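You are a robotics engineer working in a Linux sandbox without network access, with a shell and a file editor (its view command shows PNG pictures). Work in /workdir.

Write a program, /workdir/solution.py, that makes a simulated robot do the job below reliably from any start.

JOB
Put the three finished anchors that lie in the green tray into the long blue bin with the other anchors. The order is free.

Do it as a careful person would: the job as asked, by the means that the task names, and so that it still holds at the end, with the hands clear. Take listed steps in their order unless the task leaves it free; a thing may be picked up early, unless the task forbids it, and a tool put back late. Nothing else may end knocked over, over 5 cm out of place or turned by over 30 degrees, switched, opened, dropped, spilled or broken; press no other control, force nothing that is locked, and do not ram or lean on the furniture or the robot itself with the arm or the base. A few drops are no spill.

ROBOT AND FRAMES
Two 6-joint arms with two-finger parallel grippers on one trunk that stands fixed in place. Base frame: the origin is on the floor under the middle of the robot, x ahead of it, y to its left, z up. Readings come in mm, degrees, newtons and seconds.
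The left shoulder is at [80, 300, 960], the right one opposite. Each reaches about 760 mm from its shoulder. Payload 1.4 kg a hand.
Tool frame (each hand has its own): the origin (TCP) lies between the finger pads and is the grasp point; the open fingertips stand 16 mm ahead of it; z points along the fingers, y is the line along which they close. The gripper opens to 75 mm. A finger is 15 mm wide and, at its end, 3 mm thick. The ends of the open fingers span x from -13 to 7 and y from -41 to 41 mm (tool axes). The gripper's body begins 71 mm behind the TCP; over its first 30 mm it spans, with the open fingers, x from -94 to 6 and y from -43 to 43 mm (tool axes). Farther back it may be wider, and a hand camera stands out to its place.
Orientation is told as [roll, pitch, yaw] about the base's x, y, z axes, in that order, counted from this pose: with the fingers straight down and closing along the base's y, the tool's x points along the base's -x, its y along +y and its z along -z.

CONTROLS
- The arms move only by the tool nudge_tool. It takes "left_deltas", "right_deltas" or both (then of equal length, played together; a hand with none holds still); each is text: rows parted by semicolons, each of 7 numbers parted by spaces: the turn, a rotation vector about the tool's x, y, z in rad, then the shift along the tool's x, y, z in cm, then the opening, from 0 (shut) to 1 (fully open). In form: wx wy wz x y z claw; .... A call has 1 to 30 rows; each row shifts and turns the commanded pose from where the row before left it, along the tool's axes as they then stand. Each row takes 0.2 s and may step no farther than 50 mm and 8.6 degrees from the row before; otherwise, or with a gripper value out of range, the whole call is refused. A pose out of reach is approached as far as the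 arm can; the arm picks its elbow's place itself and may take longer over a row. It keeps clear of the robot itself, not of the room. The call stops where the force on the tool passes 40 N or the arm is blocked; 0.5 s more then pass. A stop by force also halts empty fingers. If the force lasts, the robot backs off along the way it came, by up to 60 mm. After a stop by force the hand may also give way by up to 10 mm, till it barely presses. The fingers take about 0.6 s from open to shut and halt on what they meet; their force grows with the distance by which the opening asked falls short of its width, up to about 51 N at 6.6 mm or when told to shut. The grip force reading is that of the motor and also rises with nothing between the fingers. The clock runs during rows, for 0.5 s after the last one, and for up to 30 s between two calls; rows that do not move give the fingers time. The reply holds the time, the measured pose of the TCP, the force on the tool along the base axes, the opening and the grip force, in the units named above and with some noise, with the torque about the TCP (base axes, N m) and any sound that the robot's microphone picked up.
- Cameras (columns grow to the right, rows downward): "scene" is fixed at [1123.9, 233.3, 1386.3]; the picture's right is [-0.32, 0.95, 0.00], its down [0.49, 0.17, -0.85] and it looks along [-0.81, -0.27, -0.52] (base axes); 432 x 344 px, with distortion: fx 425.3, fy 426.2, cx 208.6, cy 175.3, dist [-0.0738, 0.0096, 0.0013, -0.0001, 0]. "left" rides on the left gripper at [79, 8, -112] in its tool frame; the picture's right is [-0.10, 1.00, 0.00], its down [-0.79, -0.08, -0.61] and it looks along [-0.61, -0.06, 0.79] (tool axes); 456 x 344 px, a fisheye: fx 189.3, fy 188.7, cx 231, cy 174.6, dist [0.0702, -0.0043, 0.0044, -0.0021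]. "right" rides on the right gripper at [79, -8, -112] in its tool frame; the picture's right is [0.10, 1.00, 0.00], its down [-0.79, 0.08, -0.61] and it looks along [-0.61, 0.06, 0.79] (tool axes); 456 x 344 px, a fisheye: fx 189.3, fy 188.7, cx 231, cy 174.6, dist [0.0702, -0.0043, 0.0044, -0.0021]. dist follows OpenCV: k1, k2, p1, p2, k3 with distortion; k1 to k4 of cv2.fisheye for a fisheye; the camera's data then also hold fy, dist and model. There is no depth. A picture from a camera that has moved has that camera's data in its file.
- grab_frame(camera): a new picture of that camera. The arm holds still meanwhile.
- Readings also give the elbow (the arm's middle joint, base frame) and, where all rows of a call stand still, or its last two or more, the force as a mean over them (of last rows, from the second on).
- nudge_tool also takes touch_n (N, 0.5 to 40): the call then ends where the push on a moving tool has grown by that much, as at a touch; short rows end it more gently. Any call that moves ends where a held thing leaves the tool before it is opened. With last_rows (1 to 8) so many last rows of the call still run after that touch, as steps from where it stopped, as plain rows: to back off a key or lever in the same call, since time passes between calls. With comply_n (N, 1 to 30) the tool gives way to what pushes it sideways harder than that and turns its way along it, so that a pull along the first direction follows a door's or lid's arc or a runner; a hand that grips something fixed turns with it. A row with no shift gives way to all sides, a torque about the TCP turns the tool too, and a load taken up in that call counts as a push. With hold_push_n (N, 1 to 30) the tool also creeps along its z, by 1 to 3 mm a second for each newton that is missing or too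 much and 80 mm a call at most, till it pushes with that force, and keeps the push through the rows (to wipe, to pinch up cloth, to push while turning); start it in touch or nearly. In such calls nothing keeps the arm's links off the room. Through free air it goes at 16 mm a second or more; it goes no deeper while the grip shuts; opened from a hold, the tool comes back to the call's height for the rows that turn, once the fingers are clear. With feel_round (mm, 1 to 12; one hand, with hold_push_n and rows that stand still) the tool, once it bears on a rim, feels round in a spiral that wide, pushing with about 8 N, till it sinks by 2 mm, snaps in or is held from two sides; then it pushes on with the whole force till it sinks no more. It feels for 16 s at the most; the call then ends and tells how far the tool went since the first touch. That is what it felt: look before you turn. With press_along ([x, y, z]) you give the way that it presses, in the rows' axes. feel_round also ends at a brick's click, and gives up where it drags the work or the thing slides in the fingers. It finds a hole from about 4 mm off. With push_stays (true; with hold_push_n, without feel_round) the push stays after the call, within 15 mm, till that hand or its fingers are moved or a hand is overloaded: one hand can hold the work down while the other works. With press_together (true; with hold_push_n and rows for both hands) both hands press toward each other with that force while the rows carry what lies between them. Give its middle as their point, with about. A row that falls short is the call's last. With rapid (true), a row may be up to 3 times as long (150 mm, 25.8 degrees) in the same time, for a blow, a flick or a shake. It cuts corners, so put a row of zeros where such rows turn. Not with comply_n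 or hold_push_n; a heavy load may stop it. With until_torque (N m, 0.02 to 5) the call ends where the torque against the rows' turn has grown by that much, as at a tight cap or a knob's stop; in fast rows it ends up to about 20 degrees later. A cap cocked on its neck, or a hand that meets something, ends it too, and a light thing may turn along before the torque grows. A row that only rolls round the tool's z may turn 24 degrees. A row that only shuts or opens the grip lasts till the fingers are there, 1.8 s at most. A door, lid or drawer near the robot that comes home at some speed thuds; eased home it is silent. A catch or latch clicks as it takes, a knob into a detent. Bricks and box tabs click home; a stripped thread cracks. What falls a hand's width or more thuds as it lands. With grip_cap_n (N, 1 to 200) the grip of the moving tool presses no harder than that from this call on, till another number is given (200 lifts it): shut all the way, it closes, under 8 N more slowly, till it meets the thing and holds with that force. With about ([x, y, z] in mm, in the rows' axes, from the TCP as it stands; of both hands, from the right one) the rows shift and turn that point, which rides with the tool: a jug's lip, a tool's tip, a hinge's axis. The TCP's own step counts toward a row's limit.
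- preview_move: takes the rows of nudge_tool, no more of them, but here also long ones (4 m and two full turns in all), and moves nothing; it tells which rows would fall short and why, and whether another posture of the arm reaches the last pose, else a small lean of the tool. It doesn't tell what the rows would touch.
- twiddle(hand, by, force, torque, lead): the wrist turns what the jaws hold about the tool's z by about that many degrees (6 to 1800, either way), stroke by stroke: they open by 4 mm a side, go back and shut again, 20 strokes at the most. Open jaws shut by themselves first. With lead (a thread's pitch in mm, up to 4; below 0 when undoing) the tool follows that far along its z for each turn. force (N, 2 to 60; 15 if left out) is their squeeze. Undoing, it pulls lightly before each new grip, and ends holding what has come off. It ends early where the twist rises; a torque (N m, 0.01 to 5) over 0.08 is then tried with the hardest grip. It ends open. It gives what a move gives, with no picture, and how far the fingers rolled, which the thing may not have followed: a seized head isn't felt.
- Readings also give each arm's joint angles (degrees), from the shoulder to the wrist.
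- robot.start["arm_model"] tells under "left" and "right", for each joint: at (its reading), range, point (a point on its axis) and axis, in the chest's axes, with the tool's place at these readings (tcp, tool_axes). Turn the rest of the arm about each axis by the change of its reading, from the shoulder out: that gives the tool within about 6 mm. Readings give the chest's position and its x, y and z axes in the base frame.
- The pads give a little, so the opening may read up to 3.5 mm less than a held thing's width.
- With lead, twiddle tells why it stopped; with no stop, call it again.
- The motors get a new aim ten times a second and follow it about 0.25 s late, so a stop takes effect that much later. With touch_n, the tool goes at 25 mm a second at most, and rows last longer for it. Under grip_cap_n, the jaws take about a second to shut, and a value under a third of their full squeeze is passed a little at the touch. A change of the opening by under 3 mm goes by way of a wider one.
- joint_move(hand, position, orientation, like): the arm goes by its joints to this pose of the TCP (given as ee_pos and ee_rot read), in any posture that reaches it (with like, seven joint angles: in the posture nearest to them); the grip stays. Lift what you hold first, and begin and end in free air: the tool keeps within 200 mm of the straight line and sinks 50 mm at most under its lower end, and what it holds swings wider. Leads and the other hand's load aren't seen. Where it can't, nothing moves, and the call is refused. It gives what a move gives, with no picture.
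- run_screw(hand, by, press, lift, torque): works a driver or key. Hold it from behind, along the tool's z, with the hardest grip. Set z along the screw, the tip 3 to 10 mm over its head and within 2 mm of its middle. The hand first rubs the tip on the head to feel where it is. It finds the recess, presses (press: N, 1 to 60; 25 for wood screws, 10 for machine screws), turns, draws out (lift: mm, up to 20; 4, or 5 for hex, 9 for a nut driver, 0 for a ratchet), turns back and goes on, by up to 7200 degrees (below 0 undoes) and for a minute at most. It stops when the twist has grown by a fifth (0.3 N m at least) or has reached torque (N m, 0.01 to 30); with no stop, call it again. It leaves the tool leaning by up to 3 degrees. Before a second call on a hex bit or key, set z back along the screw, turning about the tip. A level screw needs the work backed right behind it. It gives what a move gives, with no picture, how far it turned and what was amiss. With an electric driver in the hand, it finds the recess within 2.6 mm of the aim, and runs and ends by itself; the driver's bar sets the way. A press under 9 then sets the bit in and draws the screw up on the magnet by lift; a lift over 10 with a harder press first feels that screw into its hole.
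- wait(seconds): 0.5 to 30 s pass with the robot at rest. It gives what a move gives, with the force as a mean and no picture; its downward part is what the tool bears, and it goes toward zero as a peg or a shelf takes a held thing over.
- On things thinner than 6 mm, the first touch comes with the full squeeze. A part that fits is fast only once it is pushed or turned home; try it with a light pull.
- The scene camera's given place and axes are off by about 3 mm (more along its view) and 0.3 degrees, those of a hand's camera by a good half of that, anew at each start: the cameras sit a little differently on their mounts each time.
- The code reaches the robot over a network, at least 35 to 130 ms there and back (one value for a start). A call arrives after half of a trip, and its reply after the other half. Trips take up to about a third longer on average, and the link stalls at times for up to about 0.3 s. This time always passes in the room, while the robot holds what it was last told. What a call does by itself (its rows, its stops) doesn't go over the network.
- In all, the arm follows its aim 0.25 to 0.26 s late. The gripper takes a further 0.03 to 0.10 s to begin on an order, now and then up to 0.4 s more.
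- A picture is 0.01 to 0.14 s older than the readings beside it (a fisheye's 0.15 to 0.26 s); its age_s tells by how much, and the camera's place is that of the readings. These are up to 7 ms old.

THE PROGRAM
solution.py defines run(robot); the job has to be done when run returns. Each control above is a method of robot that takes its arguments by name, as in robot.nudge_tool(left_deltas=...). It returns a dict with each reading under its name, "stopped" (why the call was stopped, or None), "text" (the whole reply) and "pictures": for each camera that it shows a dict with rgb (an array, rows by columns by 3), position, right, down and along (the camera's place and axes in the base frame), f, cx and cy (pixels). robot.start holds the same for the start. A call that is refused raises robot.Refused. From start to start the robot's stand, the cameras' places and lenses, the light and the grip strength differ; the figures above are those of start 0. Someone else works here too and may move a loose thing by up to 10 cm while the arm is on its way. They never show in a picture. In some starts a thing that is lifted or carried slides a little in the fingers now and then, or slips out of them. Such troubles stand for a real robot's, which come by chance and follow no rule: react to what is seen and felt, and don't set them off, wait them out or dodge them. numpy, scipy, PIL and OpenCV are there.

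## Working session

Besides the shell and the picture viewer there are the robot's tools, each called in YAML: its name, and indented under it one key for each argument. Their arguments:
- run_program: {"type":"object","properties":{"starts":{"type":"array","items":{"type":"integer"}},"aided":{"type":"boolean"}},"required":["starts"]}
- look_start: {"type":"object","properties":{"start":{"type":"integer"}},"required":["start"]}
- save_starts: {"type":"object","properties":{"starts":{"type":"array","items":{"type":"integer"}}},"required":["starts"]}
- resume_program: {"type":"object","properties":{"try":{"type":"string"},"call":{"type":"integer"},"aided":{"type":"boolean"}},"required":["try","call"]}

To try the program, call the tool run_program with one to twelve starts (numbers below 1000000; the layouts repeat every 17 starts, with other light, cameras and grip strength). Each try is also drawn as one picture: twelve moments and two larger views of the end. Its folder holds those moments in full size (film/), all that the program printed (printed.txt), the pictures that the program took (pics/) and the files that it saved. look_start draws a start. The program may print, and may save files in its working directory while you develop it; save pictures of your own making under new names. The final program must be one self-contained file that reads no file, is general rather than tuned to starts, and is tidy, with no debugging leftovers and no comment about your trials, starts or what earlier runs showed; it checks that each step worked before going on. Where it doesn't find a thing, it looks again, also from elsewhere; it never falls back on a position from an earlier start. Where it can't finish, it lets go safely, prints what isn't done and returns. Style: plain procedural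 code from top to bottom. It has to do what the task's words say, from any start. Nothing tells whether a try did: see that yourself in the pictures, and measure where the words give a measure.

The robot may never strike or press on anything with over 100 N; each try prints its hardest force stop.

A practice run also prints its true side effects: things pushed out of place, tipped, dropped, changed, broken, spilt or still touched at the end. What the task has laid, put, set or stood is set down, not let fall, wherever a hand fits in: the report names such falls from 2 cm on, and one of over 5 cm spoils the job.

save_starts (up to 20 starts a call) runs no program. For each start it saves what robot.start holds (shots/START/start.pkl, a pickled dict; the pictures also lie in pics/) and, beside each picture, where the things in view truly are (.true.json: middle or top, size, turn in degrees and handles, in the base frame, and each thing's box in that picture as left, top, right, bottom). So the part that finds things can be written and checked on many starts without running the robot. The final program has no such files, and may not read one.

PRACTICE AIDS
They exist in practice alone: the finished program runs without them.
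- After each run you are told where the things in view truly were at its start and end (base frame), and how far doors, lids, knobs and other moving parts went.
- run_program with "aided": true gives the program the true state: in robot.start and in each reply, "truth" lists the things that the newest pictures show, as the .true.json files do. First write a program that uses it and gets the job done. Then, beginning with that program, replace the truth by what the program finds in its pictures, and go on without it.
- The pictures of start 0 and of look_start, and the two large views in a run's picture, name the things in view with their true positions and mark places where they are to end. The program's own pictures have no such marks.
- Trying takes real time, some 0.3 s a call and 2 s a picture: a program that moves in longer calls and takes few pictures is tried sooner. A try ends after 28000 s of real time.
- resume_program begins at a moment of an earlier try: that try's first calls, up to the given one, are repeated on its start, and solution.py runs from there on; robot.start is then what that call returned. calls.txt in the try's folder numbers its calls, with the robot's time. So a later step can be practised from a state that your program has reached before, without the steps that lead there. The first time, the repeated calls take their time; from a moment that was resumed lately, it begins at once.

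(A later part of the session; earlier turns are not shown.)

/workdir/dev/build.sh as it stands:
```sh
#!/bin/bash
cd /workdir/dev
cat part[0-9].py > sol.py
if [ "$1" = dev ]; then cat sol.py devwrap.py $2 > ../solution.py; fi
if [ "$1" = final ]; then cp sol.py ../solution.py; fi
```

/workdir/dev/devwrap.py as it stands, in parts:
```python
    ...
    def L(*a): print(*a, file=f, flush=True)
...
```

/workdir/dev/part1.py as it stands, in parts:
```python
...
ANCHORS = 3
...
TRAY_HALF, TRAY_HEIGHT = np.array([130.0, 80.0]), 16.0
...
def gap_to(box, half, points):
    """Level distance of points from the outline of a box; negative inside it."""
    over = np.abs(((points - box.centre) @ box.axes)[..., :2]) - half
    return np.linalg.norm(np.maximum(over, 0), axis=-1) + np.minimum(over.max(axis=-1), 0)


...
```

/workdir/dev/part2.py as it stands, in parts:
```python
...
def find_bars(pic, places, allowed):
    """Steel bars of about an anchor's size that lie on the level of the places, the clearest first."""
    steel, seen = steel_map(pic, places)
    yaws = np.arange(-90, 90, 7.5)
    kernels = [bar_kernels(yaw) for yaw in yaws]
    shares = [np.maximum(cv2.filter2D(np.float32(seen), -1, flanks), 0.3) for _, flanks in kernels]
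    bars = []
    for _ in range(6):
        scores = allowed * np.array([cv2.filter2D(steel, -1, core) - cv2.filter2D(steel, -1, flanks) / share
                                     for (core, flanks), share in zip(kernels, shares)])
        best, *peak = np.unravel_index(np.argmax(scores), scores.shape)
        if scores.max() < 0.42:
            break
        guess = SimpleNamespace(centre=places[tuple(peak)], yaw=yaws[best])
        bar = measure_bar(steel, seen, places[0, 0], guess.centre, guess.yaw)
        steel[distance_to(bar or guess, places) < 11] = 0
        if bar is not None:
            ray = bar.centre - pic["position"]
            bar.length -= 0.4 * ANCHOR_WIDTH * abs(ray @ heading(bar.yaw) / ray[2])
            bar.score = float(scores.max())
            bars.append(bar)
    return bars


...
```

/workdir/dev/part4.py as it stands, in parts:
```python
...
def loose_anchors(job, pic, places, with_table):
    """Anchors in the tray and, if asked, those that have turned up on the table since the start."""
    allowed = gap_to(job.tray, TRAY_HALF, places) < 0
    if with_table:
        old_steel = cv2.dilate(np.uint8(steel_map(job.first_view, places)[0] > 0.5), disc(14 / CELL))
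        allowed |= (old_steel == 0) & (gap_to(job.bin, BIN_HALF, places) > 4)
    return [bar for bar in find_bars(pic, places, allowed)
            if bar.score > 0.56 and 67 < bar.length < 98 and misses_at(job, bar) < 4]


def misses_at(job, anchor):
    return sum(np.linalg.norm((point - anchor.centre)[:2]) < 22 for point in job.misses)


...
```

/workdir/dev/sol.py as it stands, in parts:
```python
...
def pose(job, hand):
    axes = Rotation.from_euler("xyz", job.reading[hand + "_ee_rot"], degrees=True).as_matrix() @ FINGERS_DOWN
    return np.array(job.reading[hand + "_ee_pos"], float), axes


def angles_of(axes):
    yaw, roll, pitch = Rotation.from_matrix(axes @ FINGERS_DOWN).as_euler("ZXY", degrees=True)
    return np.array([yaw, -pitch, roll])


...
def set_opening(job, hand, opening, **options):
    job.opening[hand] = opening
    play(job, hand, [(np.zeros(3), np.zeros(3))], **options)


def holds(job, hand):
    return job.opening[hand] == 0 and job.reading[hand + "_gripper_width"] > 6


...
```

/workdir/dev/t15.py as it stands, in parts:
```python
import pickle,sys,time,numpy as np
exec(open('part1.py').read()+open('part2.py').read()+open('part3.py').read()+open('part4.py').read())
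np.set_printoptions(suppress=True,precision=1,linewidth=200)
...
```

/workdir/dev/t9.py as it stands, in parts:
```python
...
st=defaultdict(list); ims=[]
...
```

```bash
cd /workdir/dev; python - <<'EOF'
def sub(f,a,b):
    s=open(f).read(); assert s.count(a)==1,(f,a,s.count(a)); open(f,'w').write(s.replace(a,b))
sub('part2.py','''        if bar is not None:
            ray =''','''        if bar is not None and allowed.flat[np.argmin(np.linalg.norm(places - bar.centre, axis=-1))]:
            ray =''')
sub('part4.py','''    allowed = gap_to(job.tray, TRAY_HALF, places) < 0
''','''    allowed = gap_to(job.tray, TRAY_HALF, places) < -4
''')
sub('part4.py','''    return [bar for bar in find_bars(pic, places, allowed)
            if bar.score > 0.56 and 67 < bar.length < 98 and misses_at(job, bar) < 4]
''','''    bars = [bar for bar in find_bars(pic, places, allowed) if 67 < bar.length < 98 and misses_at(job, bar) < 4]
    return [bar for rank, bar in enumerate(bars) if bar.score > (0.56 if rank < ANCHORS - job.stowed else 0.8)]
''')
EOF
cat > hook_drop.py <<'EOF'

def HOOK(G, L):
    sb = G['shift_by']; st = {'plan': None, 'phase': None}
    PLANS = [[('lay_on_table', 'left', 0.5), ('lay_in_bin', 'right', 0.1), ('lay_in_bin', 'right', 0.95)],
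             [('lay_in_bin', 'right', 0.4), ('lay_on_table', 'left', 0.25)],
             [('lay_in_bin', 'right', 0.55), ('lay_on_table', 'left', 0.1)]]
    def phase(name):
        g = G[name]
        def w(*a, **k):
            st['phase'] = name
            try: return g(*a, **k)
            finally: st['phase'] = None
        G[name] = w
    phase('lay_on_table'); phase('lay_in_bin')
    def shift_by(job, hand, shift, angles=None):
        if st['plan'] is None: st['plan'] = list(PLANS[int(job.robot.start['pictures']['scene']['rgb'].sum()) % 3]); L('PLAN', st['plan'])
        if st['plan'] and st['plan'][0][:2] == (st['phase'], hand) and holds(job, hand) and np.linalg.norm(shift[:2]) > 70:
            f = st['plan'].pop(0)[2]; a0 = angles_of(pose(job, hand)[1])
            sb(job, hand, shift * f, None if angles is None else a0 + f * (np.array(angles) - a0))
            set_opening(job, hand, 30); set_opening(job, hand, 0); L('DROP', hand, f, pose(job, hand)[0])
            return False
        return sb(job, hand, shift, angles)
    G['shift_by'] = shift_by
EOF
./build.sh dev hook_drop.py; python t9.py 2>&1 | tail -12
```

```text
(1, 3) min [  2.6   0.4 -75.2  68.6  95.6   1. ] max [  2.6   0.4 -75.2  68.6  95.6   1. ]
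(2, 3) min [  4.2   0.  -79.4  77.5  96.6   1. ] max [  4.2   0.  -79.4  77.5  96.6   1. ]
(2, 4) min [  4.7   0.7 -80.7  79.5  97.3   1. ] max [  4.7   0.7 -80.7  79.5  97.3   1. ]
4 [([383.0, 218.0], 108, 0.5)]
5 [([447.0, 209.0], 84, 0.43)]
9 [([423.0, 254.0], 102, 0.47)]
10 [([394.0, 227.0], 108, 0.54)]
16 [([589.0, 105.0], 66, 0.48)]
27 [([426.0, 256.0], 112, 0.47)]
33 [([457.0, 216.0], 108, 0.52)]
45 [([455.0, 229.0], 101, 0.46)]
[-37.7  -9.7 -90.   61.1  43.2] [ -3.1   2.8 -44.6  81.7  85.9] [ 31.2  63.9  89.9 112.2  98.3] 0.9514368960000041
```

run_program:
  starts: [18,19,20,21,22,23]
  aided: true

```text
start 18: the program ran to its end; ended at 489 s after 491 calls; force stops 0; side effects: none; picture: runs/016_start18/film.png
truly, at the start (base frame, mm): finished anchor middle [442.0, 197.0, 763.0], turned -134.0 degrees; finished anchor middle [481.0, 156.0, 763.0], turned 45.0 degrees; finished anchor middle [519.0, 108.0, 763.0], turned 98.0 degrees; finished anchor middle [444.0, -228.0, 791.0], turned 95.0 degrees; finished anchor middle [482.0, -245.0, 793.0], turned 6.0 degrees; finished anchor middle [493.0, -228.0, 806.0], turned -134.0 degrees; finished anchor middle [458.0, -201.0, 798.0], turned 166.0 degrees; finished anchor middle [398.0, -186.0, 781.0], turned 136.0 degrees; finished anchor middle [518.0, -299.0, 798.0], turned -146.0 degrees; finished anchor middle [492.0, -236.0, 784.0], turned -164.0 degrees; finished anchor middle [417.0, -174.0, 791.0], turned 1.0 degrees; finished anchor middle [528.0, -269.0, 809.0], turned 52.0 degrees; blue fabric bin middle [503.0, -226.0, 806.0], turned -135.0 degrees; finished anchor middle [478.0, -179.0, 806.0], turned 52.0 degrees; finished anchor middle [528.0, -266.0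, 788.0], turned -133.0 degrees; finished anchor middle [535.0, -250.0, 792.0], turned 92.0 degrees
truly, at the end (base frame, mm): finished anchor middle [433.0, -170.0, 794.0], turned -134.0 degrees; finished anchor middle [500.0, -210.0, 808.0], turned -15.0 degrees; finished anchor middle [522.0, -249.0, 811.0], turned 46.0 degrees; finished anchor middle [445.0, -229.0, 790.0], turned 105.0 degrees; finished anchor middle [519.0, -301.0, 797.0], turned -144.0 degrees; finished anchor middle [442.0, -230.0, 773.0], turned -120.0 degrees; finished anchor middle [398.0, -186.0, 781.0], turned 132.0 degrees; finished anchor middle [487.0, -225.0, 804.0], turned -152.0 degrees; finished anchor middle [459.0, -202.0, 795.0], turned 170.0 degrees; finished anchor middle [531.0, -272.0, 807.0], turned 54.0 degrees; finished anchor middle [543.0, -302.0, 789.0], turned -1.0 degrees; finished anchor middle [416.0, -175.0, 789.0], turned -2.0 degrees; finished anchor middle [530.0, -267.0, 788.0], turned -132.0 degrees; blue fabric bin middle [505.0, -227.0, 806.0], turned -135.0 degrees; finished anchor middle [573.0, -324.0, 786.0], turned 116.0 degrees; finished anchor middle [456.0, -138.0, 806.0], turned 74.0 degrees
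Done: 3 anchors set down in the bin, 0 slipped into it.

start 19: the program ran to its end; ended at 424 s after 398 calls; force stops 0; side effects: none; picture: runs/016_start19/film.png
truly, at the start (base frame, mm): finished anchor middle [513.0, 197.0, 763.0], turned -134.0 degrees; finished anchor middle [552.0, 156.0, 763.0], turned 45.0 degrees; finished anchor middle [590.0, 108.0, 763.0], turned 98.0 degrees; finished anchor middle [515.0, -228.0, 791.0], turned 95.0 degrees; finished anchor middle [469.0, -186.0, 781.0], turned 136.0 degrees; finished anchor middle [563.0, -228.0, 806.0], turned -134.0 degrees; finished anchor middle [589.0, -299.0, 798.0], turned -146.0 degrees; blue fabric bin middle [574.0, -226.0, 806.0], turned -135.0 degrees; finished anchor middle [525.0, -141.0, 805.0], turned 72.0 degrees; finished anchor middle [599.0, -269.0, 809.0], turned 52.0 degrees; finished anchor middle [599.0, -266.0, 788.0], turned -133.0 degrees; green checking tray middle [552.0, 156.0, 758.0], turned -135.0 degrees; finished anchor middle [631.0, -229.0, 802.0], turned -118.0 degrees; finished anchor middle [622.0, -234.0, 790.0], turned -110.0 degrees; steel sleeve middle [621.0, -155.0, 757.0], turned 33.0 degrees; steel sleeve middle [648.0, -156.0, 757.0], turned 41.0 degrees
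truly, at the end (base frame, mm): finished anchor middle [528.0, -206.0, 808.0], turned 133.0 degrees; finished anchor middle [569.0, -207.0, 810.0], turned 6.0 degrees; finished anchor middle [589.0, -243.0, 818.0], turned 45.0 degrees; finished anchor middle [515.0, -228.0, 790.0], turned 97.0 degrees; finished anchor middle [469.0, -186.0, 781.0], turned 135.0 degrees; finished anchor middle [588.0, -300.0, 797.0], turned -143.0 degrees; finished anchor middle [599.0, -270.0, 807.0], turned 52.0 degrees; blue fabric bin middle [574.0, -226.0, 806.0], turned -135.0 degrees; finished anchor middle [528.0, -135.0, 806.0], turned -131.0 degrees; green checking tray middle [554.0, 152.0, 758.0], turned -135.0 degrees; finished anchor middle [674.0, -285.0, 786.0], turned -30.0 degrees; red box lid middle [717.0, -454.0, 819.0], turned -138.0 degrees; red gift box middle [717.0, -454.0, 791.0], turned -138.0 degrees; steel sleeve middle [621.0, -155.0, 757.0], turned 33.0 degrees
Done: 3 anchors set down in the bin, 0 slipped into it.

start 20: the program ran to its end; ended at 443 s after 405 calls; force stops 0; side effects: none; picture: runs/016_start20/film.png
truly, at the start (base frame, mm): finished anchor middle [477.0, 232.0, 763.0], turned -134.0 degrees; finished anchor middle [517.0, 191.0, 763.0], turned 45.0 degrees; finished anchor middle [554.0, 143.0, 763.0], turned 98.0 degrees; finished anchor middle [479.0, -193.0, 791.0], turned 95.0 degrees; finished anchor middle [433.0, -151.0, 781.0], turned 136.0 degrees; finished anchor middle [553.0, -263.0, 798.0], turned -146.0 degrees; finished anchor middle [494.0, -166.0, 798.0], turned 166.0 degrees; finished anchor middle [528.0, -192.0, 806.0], turned -134.0 degrees; finished anchor middle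 [452.0, -138.0, 791.0], turned 1.0 degrees; finished anchor middle [563.0, -234.0, 809.0], turned 52.0 degrees; blue fabric bin middle [539.0, -191.0, 806.0], turned -135.0 degrees; finished anchor middle [564.0, -231.0, 788.0], turned -133.0 degrees; finished anchor middle [577.0, -265.0, 789.0], turned -1.0 degrees; green checking tray middle [516.0, 191.0, 758.0], turned -135.0 degrees; finished anchor middle [514.0, -144.0, 806.0], turned 52.0 degrees; finished anchor middle [489.0, -106.0, 805.0], turned 72.0 degrees
truly, at the end (base frame, mm): finished anchor middle [490.0, -168.0, 809.0], turned 126.0 degrees; finished anchor middle [554.0, -209.0, 817.0], turned -165.0 degrees; finished anchor middle [533.0, -174.0, 811.0], turned 51.0 degrees; finished anchor middle [480.0, -193.0, 790.0], turned 99.0 degrees; finished anchor middle [554.0, -265.0, 797.0], turned -145.0 degrees; finished anchor middle [518.0, -200.0, 805.0], turned 10.0 degrees; finished anchor middle [517.0, -209.0, 792.0], turned 5.0 degrees; finished anchor middle [434.0, -151.0, 781.0], turned 134.0 degrees; finished anchor middle [578.0, -266.0, 789.0], turned -1.0 degrees; finished anchor middle [564.0, -235.0, 807.0], turned 52.0 degrees; finished anchor middle [450.0, -138.0, 789.0], turned 2.0 degrees; finished anchor middle [565.0, -231.0, 788.0], turned -133.0 degrees; blue fabric bin middle [539.0, -191.0, 806.0], turned -135.0 degrees; finished anchor middle [607.0, -288.0, 786.0], turned 116.0 degrees; finished anchor middle [571.0, -215.0, 792.0], turned 93.0 degrees; finished anchor middle [598.0, -237.0, 794.0], turned 121.0 degrees
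Done: 3 anchors set down in the bin, 0 slipped into it.

start 21: the program ran to its end; ended at 782 s after 503 calls; force stops 0; side effects: anchor was dropped, not set down; finished anchor was let fall 14 cm into its place; picture: runs/016_start21/film.png
truly, at the start (base frame, mm): finished anchor middle [442.0, 197.0, 763.0], turned -134.0 degrees; finished anchor middle [481.0, 156.0, 763.0], turned 45.0 degrees; finished anchor middle [519.0, 108.0, 763.0], turned 98.0 degrees; finished anchor middle [444.0, -228.0, 791.0], turned 95.0 degrees; finished anchor middle [482.0, -245.0, 793.0], turned 6.0 degrees; finished anchor middle [441.0, -230.0, 773.0], turned -120.0 degrees; finished anchor middle [493.0, -228.0, 806.0], turned -134.0 degrees; finished anchor middle [458.0, -201.0, 798.0], turned 166.0 degrees; finished anchor middle [398.0, -186.0, 781.0], turned 136.0 degrees; finished anchor middle [518.0, -299.0, 798.0], turned -146.0 degrees; finished anchor middle [492.0, -236.0, 784.0], turned -164.0 degrees; finished anchor middle [528.0, -269.0, 809.0], turned 52.0 degrees; finished anchor middle [417.0, -174.0, 791.0], turned 1.0 degrees; blue fabric bin middle [503.0, -226.0, 806.0], turned -135.0 degrees; finished anchor middle [478.0, -179.0, 806.0], turned 52.0 degrees; finished anchor middle [528.0, -266.0, 788.0], turned -133.0 degrees
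truly, at the end (base frame, mm): finished anchor middle [398.0, -72.0, 759.0], turned -117.0 degrees; finished anchor middle [450.0, -199.0, 802.0], turned -111.0 degrees; finished anchor middle [498.0, -209.0, 810.0], turned -140.0 degrees; finished anchor middle [444.0, -228.0, 790.0], turned 96.0 degrees; finished anchor middle [518.0, -299.0, 797.0], turned -145.0 degrees; finished anchor middle [482.0, -244.0, 792.0], turned 3.0 degrees; finished anchor middle [398.0, -186.0, 781.0], turned 133.0 degrees; finished anchor middle [492.0, -227.0, 805.0], turned -137.0 degrees; finished anchor middle [528.0, -270.0, 808.0], turned 54.0 degrees; finished anchor middle [542.0, -301.0, 789.0], turned -2.0 degrees; finished anchor middle [414.0, -174.0, 789.0], turned 2.0 degrees; finished anchor middle [460.0, -199.0, 791.0], turned 169.0 degrees; finished anchor middle [528.0, -267.0, 788.0], turned -134.0 degrees; blue fabric bin middle [503.0, -226.0, 806.0], turned -135.0 degrees; finished anchor middle [419.0, -184.0, 763.0], turned -131.0 degrees; finished anchor middle [535.0, -250.0, 792.0], turned 93.0 degrees
Not done: 2 of the 3 anchors did not get into the bin.

start 22: the program ran to its end; ended at 665 s after 452 calls; force stops 0; side effects: anchor was dropped, not set down; finished anchor was let fall 10 cm into its place; picture: runs/016_start22/film.png
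truly, at the start (base frame, mm): finished anchor middle [513.0, 197.0, 763.0], turned -134.0 degrees; finished anchor middle [552.0, 156.0, 763.0], turned 45.0 degrees; finished anchor middle [590.0, 108.0, 763.0], turned 98.0 degrees; finished anchor middle [469.0, -186.0, 781.0], turned 136.0 degrees; finished anchor middle [515.0, -228.0, 791.0], turned 95.0 degrees; finished anchor middle [512.0, -230.0, 773.0], turned -120.0 degrees; finished anchor middle [487.0, -174.0, 791.0], turned 1.0 degrees; finished anchor middle [529.0, -201.0, 798.0], turned 166.0 degrees; finished anchor middle [553.0, -245.0, 793.0], turned 6.0 degrees; finished anchor middle [490.0, -184.0, 763.0], turned -131.0 degrees; finished anchor middle [563.0, -228.0, 806.0], turned -134.0 degrees; finished anchor middle [500.0, -157.0, 784.0], turned 60.0 degrees; finished anchor middle [563.0, -236.0, 784.0], turned -164.0 degrees; finished anchor middle [549.0, -179.0, 806.0], turned 52.0 degrees; blue fabric bin middle [574.0, -226.0, 806.0], turned -135.0 degrees; finished anchor middle [589.0, -299.0, 798.0], turned -146.0 degrees
truly, at the end (base frame, mm): finished anchor middle [569.0, -216.0, 811.0], turned -138.0 degrees; finished anchor middle [516.0, -210.0, 807.0], turned -148.0 degrees; finished anchor middle [506.0, -181.0, 791.0], turned 9.0 degrees; finished anchor middle [513.0, -230.0, 791.0], turned 140.0 degrees; finished anchor middle [468.0, -186.0, 781.0], turned 129.0 degrees; finished anchor middle [512.0, -230.0, 773.0], turned -120.0 degrees; finished anchor middle [484.0, -173.0, 789.0], turned 3.0 degrees; finished anchor middle [552.0, -245.0, 793.0], turned 7.0 degrees; finished anchor middle [529.0, -202.0, 797.0], turned 166.0 degrees; finished anchor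 middle [589.0, -299.0, 798.0], turned -146.0 degrees; finished anchor middle [559.0, -230.0, 806.0], turned -131.0 degrees; finished anchor middle [563.0, -235.0, 784.0], turned -165.0 degrees; finished anchor middle [599.0, -269.0, 808.0], turned 53.0 degrees; finished anchor middle [612.0, -301.0, 789.0], turned -2.0 degrees; finished anchor middle [500.0, -157.0, 784.0], turned 60.0 degrees; blue fabric bin middle [574.0, -226.0, 806.0], turned -135.0 degrees
Not done: 1 of the 3 anchors did not get into the bin.

start 23: the program ran to its end; ended at 747 s after 454 calls; force stops 0; side effects: anchor was dropped, not set down; finished anchor was let fall 9 cm into its place; picture: runs/016_start23/film.png
truly, at the start (base frame, mm): finished anchor middle [477.0, 232.0, 763.0], turned -134.0 degrees; finished anchor middle [517.0, 191.0, 763.0], turned 45.0 degrees; finished anchor middle [554.0, 143.0, 763.0], turned 98.0 degrees; finished anchor middle [479.0, -193.0, 791.0], turned 95.0 degrees; finished anchor middle [477.0, -195.0, 773.0], turned -120.0 degrees; finished anchor middle [518.0, -210.0, 793.0], turned 6.0 degrees; finished anchor middle [433.0, -151.0, 781.0], turned 136.0 degrees; finished anchor middle [494.0, -166.0, 798.0], turned 166.0 degrees; finished anchor middle [553.0, -263.0, 798.0], turned -146.0 degrees; finished anchor middle [528.0, -192.0, 806.0], turned -134.0 degrees; finished anchor middle [452.0, -138.0, 791.0], turned 1.0 degrees; finished anchor middle [528.0, -200.0, 784.0], turned -164.0 degrees; finished anchor middle [549.0, -257.0, 763.0], turned -123.0 degrees; finished anchor middle [563.0, -234.0, 809.0], turned 52.0 degrees; finished anchor middle [455.0, -149.0, 763.0], turned -131.0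 degrees; blue fabric bin middle [539.0, -191.0, 806.0], turned -135.0 degrees
truly, at the end (base frame, mm): finished anchor middle [534.0, -184.0, 807.0], turned -118.0 degrees; finished anchor middle [493.0, -161.0, 807.0], turned -59.0 degrees; finished anchor middle [469.0, -135.0, 793.0], turned 97.0 degrees; finished anchor middle [479.0, -193.0, 790.0], turned 95.0 degrees; finished anchor middle [553.0, -264.0, 798.0], turned -145.0 degrees; finished anchor middle [477.0, -195.0, 773.0], turned -120.0 degrees; finished anchor middle [516.0, -198.0, 805.0], turned -118.0 degrees; finished anchor middle [433.0, -150.0, 781.0], turned 131.0 degrees; finished anchor middle [517.0, -208.0, 792.0], turned 5.0 degrees; finished anchor middle [549.0, -257.0, 763.0], turned -123.0 degrees; finished anchor middle [577.0, -265.0, 789.0], turned -2.0 degrees; finished anchor middle [563.0, -234.0, 808.0], turned 54.0 degrees; finished anchor middle [449.0, -138.0, 789.0], turned 3.0 degrees; finished anchor middle [496.0, -164.0, 791.0], turned 169.0 degrees; finished anchor middle [528.0, -200.0, 783.0], turned -167.0 degrees; finished anchor middle [564.0, -231.0, 788.0], turned -134.0 degrees
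Not done: 1 of the 3 anchors did not get into the bin.
```

```bash
cd /workdir/runs; for s in 18 19 20 21 22 23; do echo "--- $s"; grep -h "PLAN\|DROP\|survey  ->\|> pick" 016_start$s/log.txt | cut -c1-150; done
```

```text
--- 18
PLAN [('lay_in_bin', 'right', 0.4), ('lay_on_table', 'left', 0.25)]
  > survey  -> [<[510.8 110.  758.2] y21 l75 s0.97> <[435.7 200.1 758.2] y-42 l82 s0.95> <[474.1 158.2 758.2] y43 l79 s0.95>]
  > pick  left <[510.8 110.  758.2] y21 l75 s0.97> -> True
  > pick  right <[373.2  18.3 764.4] y1 l76 s0.96> -> True
DROP right 0.4 [407.2 -64.3 907.6]
  > survey  -> [<[435.7 200.  758.2] y-42 l80 s0.96> <[474.3 158.5 758.2] y43 l78 s0.95> <[399.4 -58.2 758.2] y-18 l73 s0.78>]
  > pick  left <[435.7 200.  758.2] y-42 l80 s0.96> -> True
DROP left 0.25 [412.7 155.1 819.1]
  > survey  -> [<[423.8 166.  758.2] y-40 l82 s0.90> <[398.6 -57.6 758.2] y-17 l74 s0.78>]
  > pick  left <[423.8 166.  758.2] y-40 l82 s0.90> -> True
  > pick  right <[358.7  26.  763.6] y1 l74 s0.95> -> True
  > survey  -> [<[479.5 158.3 758.2] y45 l78 s0.95> <[398.8 -57.9 758.2] y-17 l74 s0.78>]
  > pick  left <[479.5 158.3 758.2] y45 l78 s0.95> -> True
  > pick  right <[373.6  26.6 763.9] y1 l73 s0.94> -> True
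  > survey  -> [<[398.3 -57.6 758.2] y-18 l74 s0.78>]
  > pick  left <[398.3 -57.6 758.2] y-18 l74 s0.78> -> False
  > survey  -> [<[398.9 -57.9 758.2] y-17 l74 s0.79>]
  > pick  right <[398.9 -57.9 758.2] y-17 l74 s0.79> -> False
  > survey  -> [<[397.8 -59.8 758.2] y-19 l74 s0.84>]
  > pick  right <[397.8 -59.8 758.2] y-19 l74 s0.84> -> True
  > survey  -> []
--- 19
PLAN [('lay_in_bin', 'right', 0.55), ('lay_on_table', 'left', 0.1)]
  > survey  -> [<[583.8 105.5 769.7] y20 l79 s0.96> <[509.9 195.1 769.7] y-37 l85 s0.79> <[548.2 152.7 769.7] y38 l85 s0.88>]
  > pick  left <[509.9 195.1 769.7] y-37 l85 s0.79> -> True
  > pick  right <[413.5   0.3 764. ] y-1 l73 s0.96> -> True
DROP right 0.55 [469.7 -95.9 916. ]
  > survey  -> [<[583.7 104.9 769.7] y20 l79 s0.97> <[545.4 153.8 769.7] y38 l84 s0.88> <[408.8 -70.  769.7] y-23 l75 s0.83>]
  > pick  left <[583.7 104.9 769.7] y20 l79 s0.97> -> True
DROP left 0.1 [566.7 105.9 822.1]
  > survey  -> [<[548.5 155.2 769.7] y39 l79 s0.90> <[532.5 106.3 769.7] y-8 l79 s0.95> <[408.5 -70.  769.7] y-23 l76 s0.81>]
  > pick  right <[408.5 -70.  769.7] y-23 l76 s0.81> -> True
  > survey  -> [<[532.  106.3 769.7] y-8 l78 s0.88> <[546.9 154.1 769.7] y38 l83 s0.88>]
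  > pick  left <[546.9 154.1 769.7] y38 l83 s0.88> -> True
  > pick  right <[408.3  -0.3 767.6] y0 l71 s0.94> -> True
  > survey  -> [<[533.8 104.5 769.7] y-9 l79 s0.92>]
  > pick  left <[533.8 104.5 769.7] y-9 l79 s0.92> -> True
  > pick  right <[411.2  -0.5 766.6] y-2 l74 s0.95> -> True
  > survey  -> []
--- 20
PLAN [('lay_in_bin', 'right', 0.55), ('lay_on_table', 'left', 0.1)]
  > survey  -> [<[489.4 222.7 769.6] y-39 l85 s0.88> <[563.2 132.6 769.6] y19 l77 s0.86> <[529.5 181.  769.6] y36 l82 s0.82>]
  > pick  left <[489.4 222.7 769.6] y-39 l85 s0.88> -> True
  > pick  right <[403.4  14.8 765.3] y-1 l75 s0.98> -> True
DROP right 0.55 [456.9 -73.5 915.7]
  > survey  -> [<[430.9 -33.5 769.6] y-8 l74 s0.89> <[564.2 132.6 769.6] y20 l77 s0.85> <[528.1 180.7 769.6] y36 l81 s0.75>]
  > pick  right <[430.9 -33.5 769.6] y-8 l74 s0.89> -> True
  > survey  -> [<[563.4 132.6 769.6] y20 l77 s0.87> <[528.7 180.9 769.6] y36 l81 s0.75>]
  > pick  left <[563.4 132.6 769.6] y20 l77 s0.87> -> True
DROP left 0.1 [534.9 133.8 821.6]
  > survey  -> [<[536.4 111.1 769.6] y9 l70 s0.90> <[528.6 178.  769.6] y36 l80 s0.74>]
  > pick  left <[536.4 111.1 769.6] y9 l70 s0.90> -> True
  > pick  right <[403.5  13.7 765.3] y-1 l79 s0.97> -> True
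  > survey  -> [<[528.5 176.3 769.6] y36 l80 s0.77>]
  > pick  left <[528.5 176.3 769.6] y36 l80 s0.77> -> True
  > pick  right <[398.  13. 765.] y0 l75 s0.97> -> True
  > survey  -> []
--- 21
PLAN [('lay_in_bin', 'right', 0.4), ('lay_on_table', 'left', 0.25)]
  > survey  -> [<[436.7 195.5 758.6] y-43 l78 s0.96> <[513.2 105.6 758.6] y20 l76 s0.96> <[476.  153.6 758.6] y43 l79 s0.95>]
  > pick  left <[436.7 195.5 758.6] y-43 l78 s0.96> -> True
  > pick  right <[375.4  14.3 765.1] y-1 l76 s0.98> -> True
DROP right 0.4 [396.9 -67.1 908.3]
  > survey  -> [<[512.5 105.1 758.6] y21 l76 s0.97> <[474.8 155.5 758.6] y43 l81 s0.93>]
  > pick  left <[512.5 105.1 758.6] y21 l76 s0.97> -> True
DROP left 0.25 [484.8  85.  825.8]
  > survey  -> [<[474.1 106.2 758.6] y13 l78 s0.97> <[474.7 155.3 758.6] y43 l78 s0.94> <[396.7 -74.7 758.6] y-10 l69 s0.70>]
  > pick  left <[396.7 -74.7 758.6] y-10 l69 s0.70> -> False
  > survey  -> [<[474.  106.3 758.6] y13 l78 s0.97> <[474.3 154.9 758.6] y43 l78 s0.95>]
  > pick  left <[474.3 154.9 758.6] y43 l78 s0.95> -> True
  > pick  right <[384.7  15.5 764.6] y0 l75 s0.98> -> True
  > survey  -> [<[474.3 104.9 758.6] y13 l77 s0.95>]
  > pick  left <[474.3 104.9 758.6] y13 l77 s0.95> -> True
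  > pick  right <[381.6  12.6 765.4] y-1 l75 s0.96> -> True
  > survey  -> [<[381.4 -90.1 758.6] y-15 l73 s0.94>]
  > pick  right <[381.4 -90.1 758.6] y-15 l73 s0.94> -> False
  > survey  -> [<[384.3 -86.1 758.6] y-19 l75 s0.97>]
  > pick  left <[384.3 -86.1 758.6] y-19 l75 s0.97> -> False
  > survey  -> [<[384.3 -86.1 758.6] y-19 l74 s0.98>]
  > pick  left <[384.3 -86.1 758.6] y-19 l74 s0.98> -> False
  > survey  -> [<[399.  -67.  758.6] y-15 l75 s0.75>]
  > pick  left <[399.  -67.  758.6] y-15 l75 s0.75> -> False
  > survey  -> [<[558.6  26.1 758.6] y37 l78 s0.99> <[ 602.2 -183.5  758.6] y-51 l81 s0.88>]
  > pick  left <[558.6  26.1 758.6] y37 l78 s0.99> -> False
  > survey  -> [<[402.8 -66.8 758.6] y-15 l81 s0.76>]
  > pick  left <[402.8 -66.8 758.6] y-15 l81 s0.76> -> False
  > survey  -> [<[ 606.9 -189.   758.6] y-51 l77 s0.85>]
  > pick  right <[ 606.9 -189.   758.6] y-51 l77 s0.85> -> False
  > survey  -> [<[400.6 -67.3 758.6] y-14 l76 s0.74>]
  > pick  left <[400.6 -67.3 758.6] y-14 l76 s0.74> -> False
  > survey  -> [<[ 605.5 -184.   758.6] y-51 l83 s0.90>]
  > pick  right <[ 605.5 -184.   758.6] y-51 l83 s0.90> -> False
  > survey  -> [<[557.4  22.4 758.6] y35 l68 s0.94>]
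  > pick  left <[557.4  22.4 758.6] y35 l68 s0.94> -> False
  > survey  -> [<[557.5  23.9 758.6] y35 l70 s0.95> <[ 605.1 -185.2  758.6] y-51 l77 s0.86>]
--- 22
PLAN [('lay_on_table', 'left', 0.5), ('lay_in_bin', 'right', 0.1), ('lay_in_bin', 'right', 0.95)]
  > survey  -> [<[513.4 196.8 759.5] y-43 l83 s0.98> <[589.  106.2 759.5] y21 l78 s0.96> <[553.4 154.9 759.5] y43 l79 s0.94>]
  > pick  left <[513.4 196.8 759.5] y-43 l83 s0.98> -> True
DROP left 0.5 [452.6  98.6 822.3]
  > survey  -> [<[590.6 107.3 759.5] y21 l77 s0.95> <[552.9 157.8 759.5] y40 l81 s0.88>]
  > pick  left <[590.6 107.3 759.5] y21 l77 s0.95> -> True
  > pick  right <[414.1  -4.9 762.7] y-0 l75 s0.97> -> True
DROP right 0.1 [422.7 -33.8 910.5]
  > survey  -> [<[429.6 -31.5 759.5] y-7 l77 s0.96> <[553.2 157.7 759.5] y40 l81 s0.90>]
  > pick  right <[429.6 -31.5 759.5] y-7 l77 s0.96> -> True
DROP right 0.95 [ 515.6 -170.9  905.9]
  > survey  -> [<[553.2 157.7 759.5] y40 l81 s0.90>]
  > pick  left <[553.2 157.7 759.5] y40 l81 s0.90> -> True
  > pick  right <[411.6  -3.  764.6] y0 l69 s0.92> -> True
  > survey  -> [<[533.1 -52.5 759.5] y40 l96 s0.90> <[ 681.1 -369.6  759.5] y-46 l89 s0.77>]
  > pick  left <[533.1 -52.5 759.5] y40 l96 s0.90> -> False
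  > survey  -> [<[451.5 113.3 759.5] y-41 l72 s0.77>]
  > pick  left <[451.5 113.3 759.5] y-41 l72 s0.77> -> False
  > survey  -> [<[456.5  92.7 759.5] y-23 l81 s0.83>]
  > pick  left <[456.5  92.7 759.5] y-23 l81 s0.83> -> True
  > pick  right <[421.7  -5.7 758.9] y-0 l75 s0.95> -> True
  > survey  -> [<[ 675.6 -373.   759.5] y-47 l94 s0.69>]
  > pick  right <[ 675.6 -373.   759.5] y-47 l94 s0.69> -> False
  > survey  -> [<[ 686.8 -328.3  759.5] y-45 l67 s0.61>]
  > pick  right <[ 686.8 -328.3  759.5] y-45 l67 s0.61> -> False
  > survey  -> [<[ 663.3 -207.   759.5] y-29 l82 s0.59>]
  > pick  right <[ 663.3 -207.   759.5] y-29 l82 s0.59> -> False
  > survey  -> [<[ 678.1 -369.3  759.5] y-45 l88 s0.73>]
  > pick  right <[ 678.1 -369.3  759.5] y-45 l88 s0.73> -> False
  > survey  -> [<[ 718.1 -355.7  759.5] y24 l84 s0.71>]
  > pick  right <[ 718.1 -355.7  759.5] y24 l84 s0.71> -> False
  > survey  -> [<[ 832.1 -580.1  759.5] y0 l77 s0.96>]
  > pick  right <[ 832.1 -580.1  759.5] y0 l77 s0.96> -> False
  > survey  -> [<[ 831.1 -580.7  759.5] y0 l85 s0.89>]
  > pick  right <[ 831.1 -580.7  759.5] y0 l85 s0.89> -> False
  > survey  -> [<[ 755.9 -509.9  759.5] y-46 l78 s0.85>]
  > pick  right <[ 755.9 -509.9  759.5] y-46 l78 s0.85> -> False
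  > survey  -> [<[ 813.6 -571.5  759.5] y-24 l80 s0.94>]
--- 23
PLAN [('lay_on_table', 'left', 0.5), ('lay_in_bin', 'right', 0.1), ('lay_in_bin', 'right', 0.95)]
  > survey  -> [<[474.6 235.8 760.4] y-43 l81 s0.97> <[552.  142.8 760.4] y20 l79 s0.90> <[516.9 193.4 760.4] y42 l80 s0.86>]
  > pick  left <[474.6 235.8 760.4] y-43 l81 s0.97> -> True
DROP left 0.5 [431.4 131.8 823.4]
  > survey  -> [<[552.7 142.8 760.4] y20 l79 s0.90> <[431.8 130.1 760.4] y-26 l80 s0.84> <[517.4 193.2 760.4] y42 l80 s0.79>]
  > pick  left <[552.7 142.8 760.4] y20 l79 s0.90> -> True
  > pick  right <[390.4  32.3 767.6] y-1 l74 s0.97> -> True
DROP right 0.1 [394.3  -3.3 909.4]
  > survey  -> [<[404.8  25.8 760.4] y1 l76 s0.95> <[514.5 193.6 760.4] y39 l81 s0.83> <[431.6 130.2 760.4] y-25 l80 s0.83>]
  > pick  right <[404.8  25.8 760.4] y1 l76 s0.95> -> True
DROP right 0.95 [ 479.5 -136.3  907.9]
  > survey  -> [<[431.7 130.3 760.4] y-26 l81 s0.83> <[514.4 193.7 760.4] y39 l81 s0.82>]
  > pick  left <[431.7 130.3 760.4] y-26 l81 s0.83> -> False
  > survey  -> [<[514.5 193.6 760.4] y39 l81 s0.82> <[431.9 132.3 760.4] y-27 l78 s0.81>]
  > pick  left <[514.5 193.6 760.4] y39 l81 s0.82> -> True
  > pick  right <[397.8  32.5 764.1] y0 l75 s0.94> -> True
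  > survey  -> [<[432.3 132.  760.4] y-27 l78 s0.82>]
  > pick  left <[432.3 132.  760.4] y-27 l78 s0.82> -> True
  > pick  right <[401.6  35.3 760.3] y-1 l77 s0.95> -> True
  > survey  -> [<[ 728.8 -304.6  760.4] y53 l97 s0.92>]
  > pick  right <[ 728.8 -304.6  760.4] y53 l97 s0.92> -> False
  > survey  -> [<[ 777.7 -423.5  760.4] y-38 l85 s0.91>]
  > pick  right <[ 777.7 -423.5  760.4] y-38 l85 s0.91> -> False
  > survey  -> [<[ 888.3 -491.7  760.4] y-17 l74 s0.85>]
  > pick  right <[ 888.3 -491.7  760.4] y-17 l74 s0.85> -> False
  > survey  -> [<[ 689.  -461.3  760.4] y-51 l89 s0.84>]
  > pick  right <[ 689.  -461.3  760.4] y-51 l89 s0.84> -> False
  > survey  -> [<[ 749.2 -519.   760.4] y-21 l72 s0.86>]
  > pick  right <[ 749.2 -519.   760.4] y-21 l72 s0.86> -> False
  > survey  -> [<[ 684.3 -296.4  760.4] y4 l94 s0.83>]
  > pick  right <[ 684.3 -296.4  760.4] y4 l94 s0.83> -> False
  > survey  -> [<[ 760.1 -401.5  760.4] y-36 l84 s0.95>]
  > pick  right <[ 760.1 -401.5  760.4] y-36 l84 s0.95> -> False
  > survey  -> [<[ 800.9 -415.   760.4] y-58 l74 s0.83>]
  > pick  right <[ 800.9 -415.   760.4] y-58 l74 s0.83> -> False
  > survey  -> [<[ 981.9 -501.8  760.4] y-12 l87 s0.82> <[ 804.5 -418.7  760.4] y-59 l84 s0.81>]
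  > pick  right <[ 981.9 -501.8  760.4] y-12 l87 s0.82> -> False
  > survey  -> [<[1088.9 -428.   760.4] y3 l97 s0.79>]
```

```bash
cd /workdir/runs; awk '/DROP/{n++} n>=2' 016_start21/log.txt | grep -v "^      \." | cut -c1-210 | head -60
```

```text
DROP left 0.25 [484.8  85.  825.8]
  > lay_on_table  left <[380.5  17.  747.6] y0 l0 s0.00> -> None
== survey 
    pic 13 scene truth [([397.0, -74.0, 759.0], 87), ([479.0, 157.0, 763.0], 87), ([481.0, 109.0, 763.0], 87), ([444.0, -228.0, 791.0], 76), ([518.0, -299.0, 798.0], 106)]
  > find_tray pic 747.6 -> box[476.2 153.6 758.8] yaw -45 lean 0.0
  > fit_rim pic box[ 500.8 -226.7  856.6] yaw -46 lean 0.0 [40 40 0.1] -> box[ 500.7 -227.7  856.6] yaw -45 lean 0.0
  > find_bin pic 747.6 -> box[ 500.7 -227.7  856.6] yaw -45 lean 0.0
  > find_bars pic -> [<[474.5 106.3 758.6] y13 l78 s0.96> <[474.6 155.2 758.6] y43 l79 s0.94>]
  > find_bars pic -> [<[474.1 106.2 758.6] y13 l78 s0.97> <[474.7 155.3 758.6] y43 l78 s0.94> <[396.7 -74.7 758.6] y-10 l69 s0.70> <[626.8 111.2 758.6] y-69 l89 s0.50> <[ 720.4 -203.7  758.6] y-6 l93 s0.48>]
  > survey  -> [<[474.1 106.2 758.6] y13 l78 s0.97> <[474.7 155.3 758.6] y43 l78 s0.94> <[396.7 -74.7 758.6] y-10 l69 s0.70>]
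  > grasp_posture  left <[396.7 -74.7 758.6] y-10 l69 s0.70> -> [[-10.3 20 -20] 42.0]
  > grasp_posture  right <[396.7 -74.7 758.6] y-10 l69 s0.70> -> [[-30.3 35 0] 49.0]
  > grasp_posture  left <[380.4  16.9 747.6] y0 l0 s0.00> -> [[0 10 0] 0.0]
  > grasp_posture  right <[380.4  16.9 747.6] y0 l0 s0.00> -> [[0 10 0] 0.0]
  > passing_place  -> <[380.4  16.9 747.6] y0 l0 s0.00>
== pick  left <[396.7 -74.7 758.6] y-10 l69 s0.70>
  > grasp_posture  left <[396.7 -74.7 758.6] y-10 l69 s0.70> -> [[-10.3 20 -20] 42.0]
    pic 14 left truth [([397.0, -74.0, 759.0], 87), ([479.0, 157.0, 763.0], 87), ([481.0, 109.0, 763.0], 87), ([454.0, -141.0, 805.0], 99), ([429.0, -157.0, 784.0], 65)]
  > find_bars pic -> [<[398.6 -83.6 768.6] y-16 l74 s0.89>]
  > grasp_posture  left <[398.6 -83.6 768.6] y-16 l74 s0.89> -> [None inf]
  > pick  left <[396.7 -74.7 758.6] y-10 l69 s0.70> -> False
== survey 
    pic 15 scene truth [([397.0, -74.0, 759.0], 87), ([479.0, 157.0, 763.0], 87), ([481.0, 109.0, 763.0], 87), ([444.0, -228.0, 791.0], 76), ([518.0, -299.0, 798.0], 106)]
  > find_tray pic 747.6 -> box[476.2 153.8 758.8] yaw -44 lean 0.0
  > fit_rim pic box[ 500.5 -226.6  856.6] yaw -46 lean 0.0 [40 40 0.1] -> box[ 500.6 -228.   856.6] yaw -45 lean 0.0
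  > find_bin pic 747.6 -> box[ 500.6 -228.   856.6] yaw -45 lean 0.0
  > find_bars pic -> [<[474.1 106.3 758.6] y13 l78 s0.97> <[474.3 155.  758.6] y42 l78 s0.94>]
  > find_bars pic -> [<[474.  106.3 758.6] y13 l78 s0.97> <[474.3 154.9 758.6] y43 l78 s0.95> <[422.1 -82.8 758.6] y-19 l102 s0.68> <[626.6 111.7 758.6] y-69 l89 s0.51> <[ 720.3 -203.4  758.6] y-5 l93 s0.49>]
  > survey  -> [<[474.  106.3 758.6] y13 l78 s0.97> <[474.3 154.9 758.6] y43 l78 s0.95>]
  > grasp_posture  left <[474.3 154.9 758.6] y43 l78 s0.95> -> [[42.5 10 0] 0.0]
  > grasp_posture  right <[474.3 154.9 758.6] y43 l78 s0.95> -> [[42.5 40 0] 30.0]
  > grasp_posture  left <[380.4  16.9 747.6] y0 l0 s0.00> -> [[0 10 0] 0.0]
  > grasp_posture  right <[380.4  16.9 747.6] y0 l0 s0.00> -> [[0 10 0] 0.0]
  > passing_place  -> <[380.4  16.9 747.6] y0 l0 s0.00>
== pick  left <[474.3 154.9 758.6] y43 l78 s0.95>
  > grasp_posture  left <[474.3 154.9 758.6] y43 l78 s0.95> -> [[42.5 10 0] 0.0]
    pic 16 left truth [([397.0, -74.0, 759.0], 87), ([479.0, 157.0, 763.0], 87), ([481.0, 109.0, 763.0], 87)]
  > find_bars pic -> [<[480.8 107.1 766. ] y12 l78 s0.97> <[482.4 155.8 766. ] y43 l76 s0.97>]
  > grasp_posture  left <[482.4 155.8 766. ] y43 l76 s0.97> -> [[43.1 10 0] 0.0]
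    pic 17 left truth [([397.0, -74.0, 759.0], 87), ([479.0, 157.0, 763.0], 87), ([481.0, 109.0, 763.0], 87)]
  > find_bars pic -> [<[482.  156.8 766. ] y43 l74 s0.94>]
  > offset_from_hand  left <[482.  156.8 766. ] y43 l74 s0.94> -> [1.5 1.3]
== feel_down  left 730.0
  > feel_down  left 730.0 -> True
    pic 18 left truth [([397.0, -74.0, 759.0], 87), ([479.0, 157.0, 763.0], 87), ([481.0, 109.0, 763.0], 87)]
  > find_bars pic -> [<[481.4 155.5 764.6] y43 l75 s0.91>]
  > offset_from_hand  left <[481.4 155.5 764.6] y43 l75 s0.91> -> [1.3 1.8]
  > pick  left <[474.3 154.9 758.6] y43 l78 s0.95> -> True
== lay_on_table  left <[380.4  16.9 747.6] y0 l0 s0.00>
== feel_down  left 728.6
  > feel_down  left 728.6 -> True
    pic 19 left truth [([397.0, -74.0, 759.0], 87), ([382.0, 23.0, 759.0], 87), ([482.0, 108.0, 763.0], 87), ([454.0, -141.0, 805.0], 99), ([429.0, -157.0, 784.0], 65)]
  > find_bars pic -> [<[384.7  15.5 764.6] y0 l75 s0.98>]
  > lay_on_table  left <[380.4  16.9 747.6] y0 l0 s0.00> -> <[384.7  15.5 764.6] y0 l75 s0.98>
== pick  right <[384.7  15.5 764.6] y0 l75 s0.98>
  > grasp_posture  right <[384.7  15.5 764.6] y0 l75 s0.98> -> [[0.3 10 0] 0.0]
    pic 20 right truth [([397.0, -74.0, 759.0], 87), ([382.0, 23.0, 759.0], 87), ([482.0, 108.0, 763.0], 87), ([454.0, -141.0, 805.0], 99), ([429.0, -157.0, 784.0], 65)]
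  > find_bars pic -> [<[379.2  12.5 760.1] y-0 l76 s0.98>]
  > grasp_posture  right <[379.2  12.5 760.1] y-0 l76 s0.98> -> [[-0.5 10 0] 0.0]
    pic 21 right truth [([397.0, -74.0, 759.0], 87), ([382.0, 23.0, 759.0], 87), ([482.0, 108.0, 763.0], 87), ([429.0, -157.0, 784.0], 65), ([454.0, -141.0, 805.0], 99)]
```

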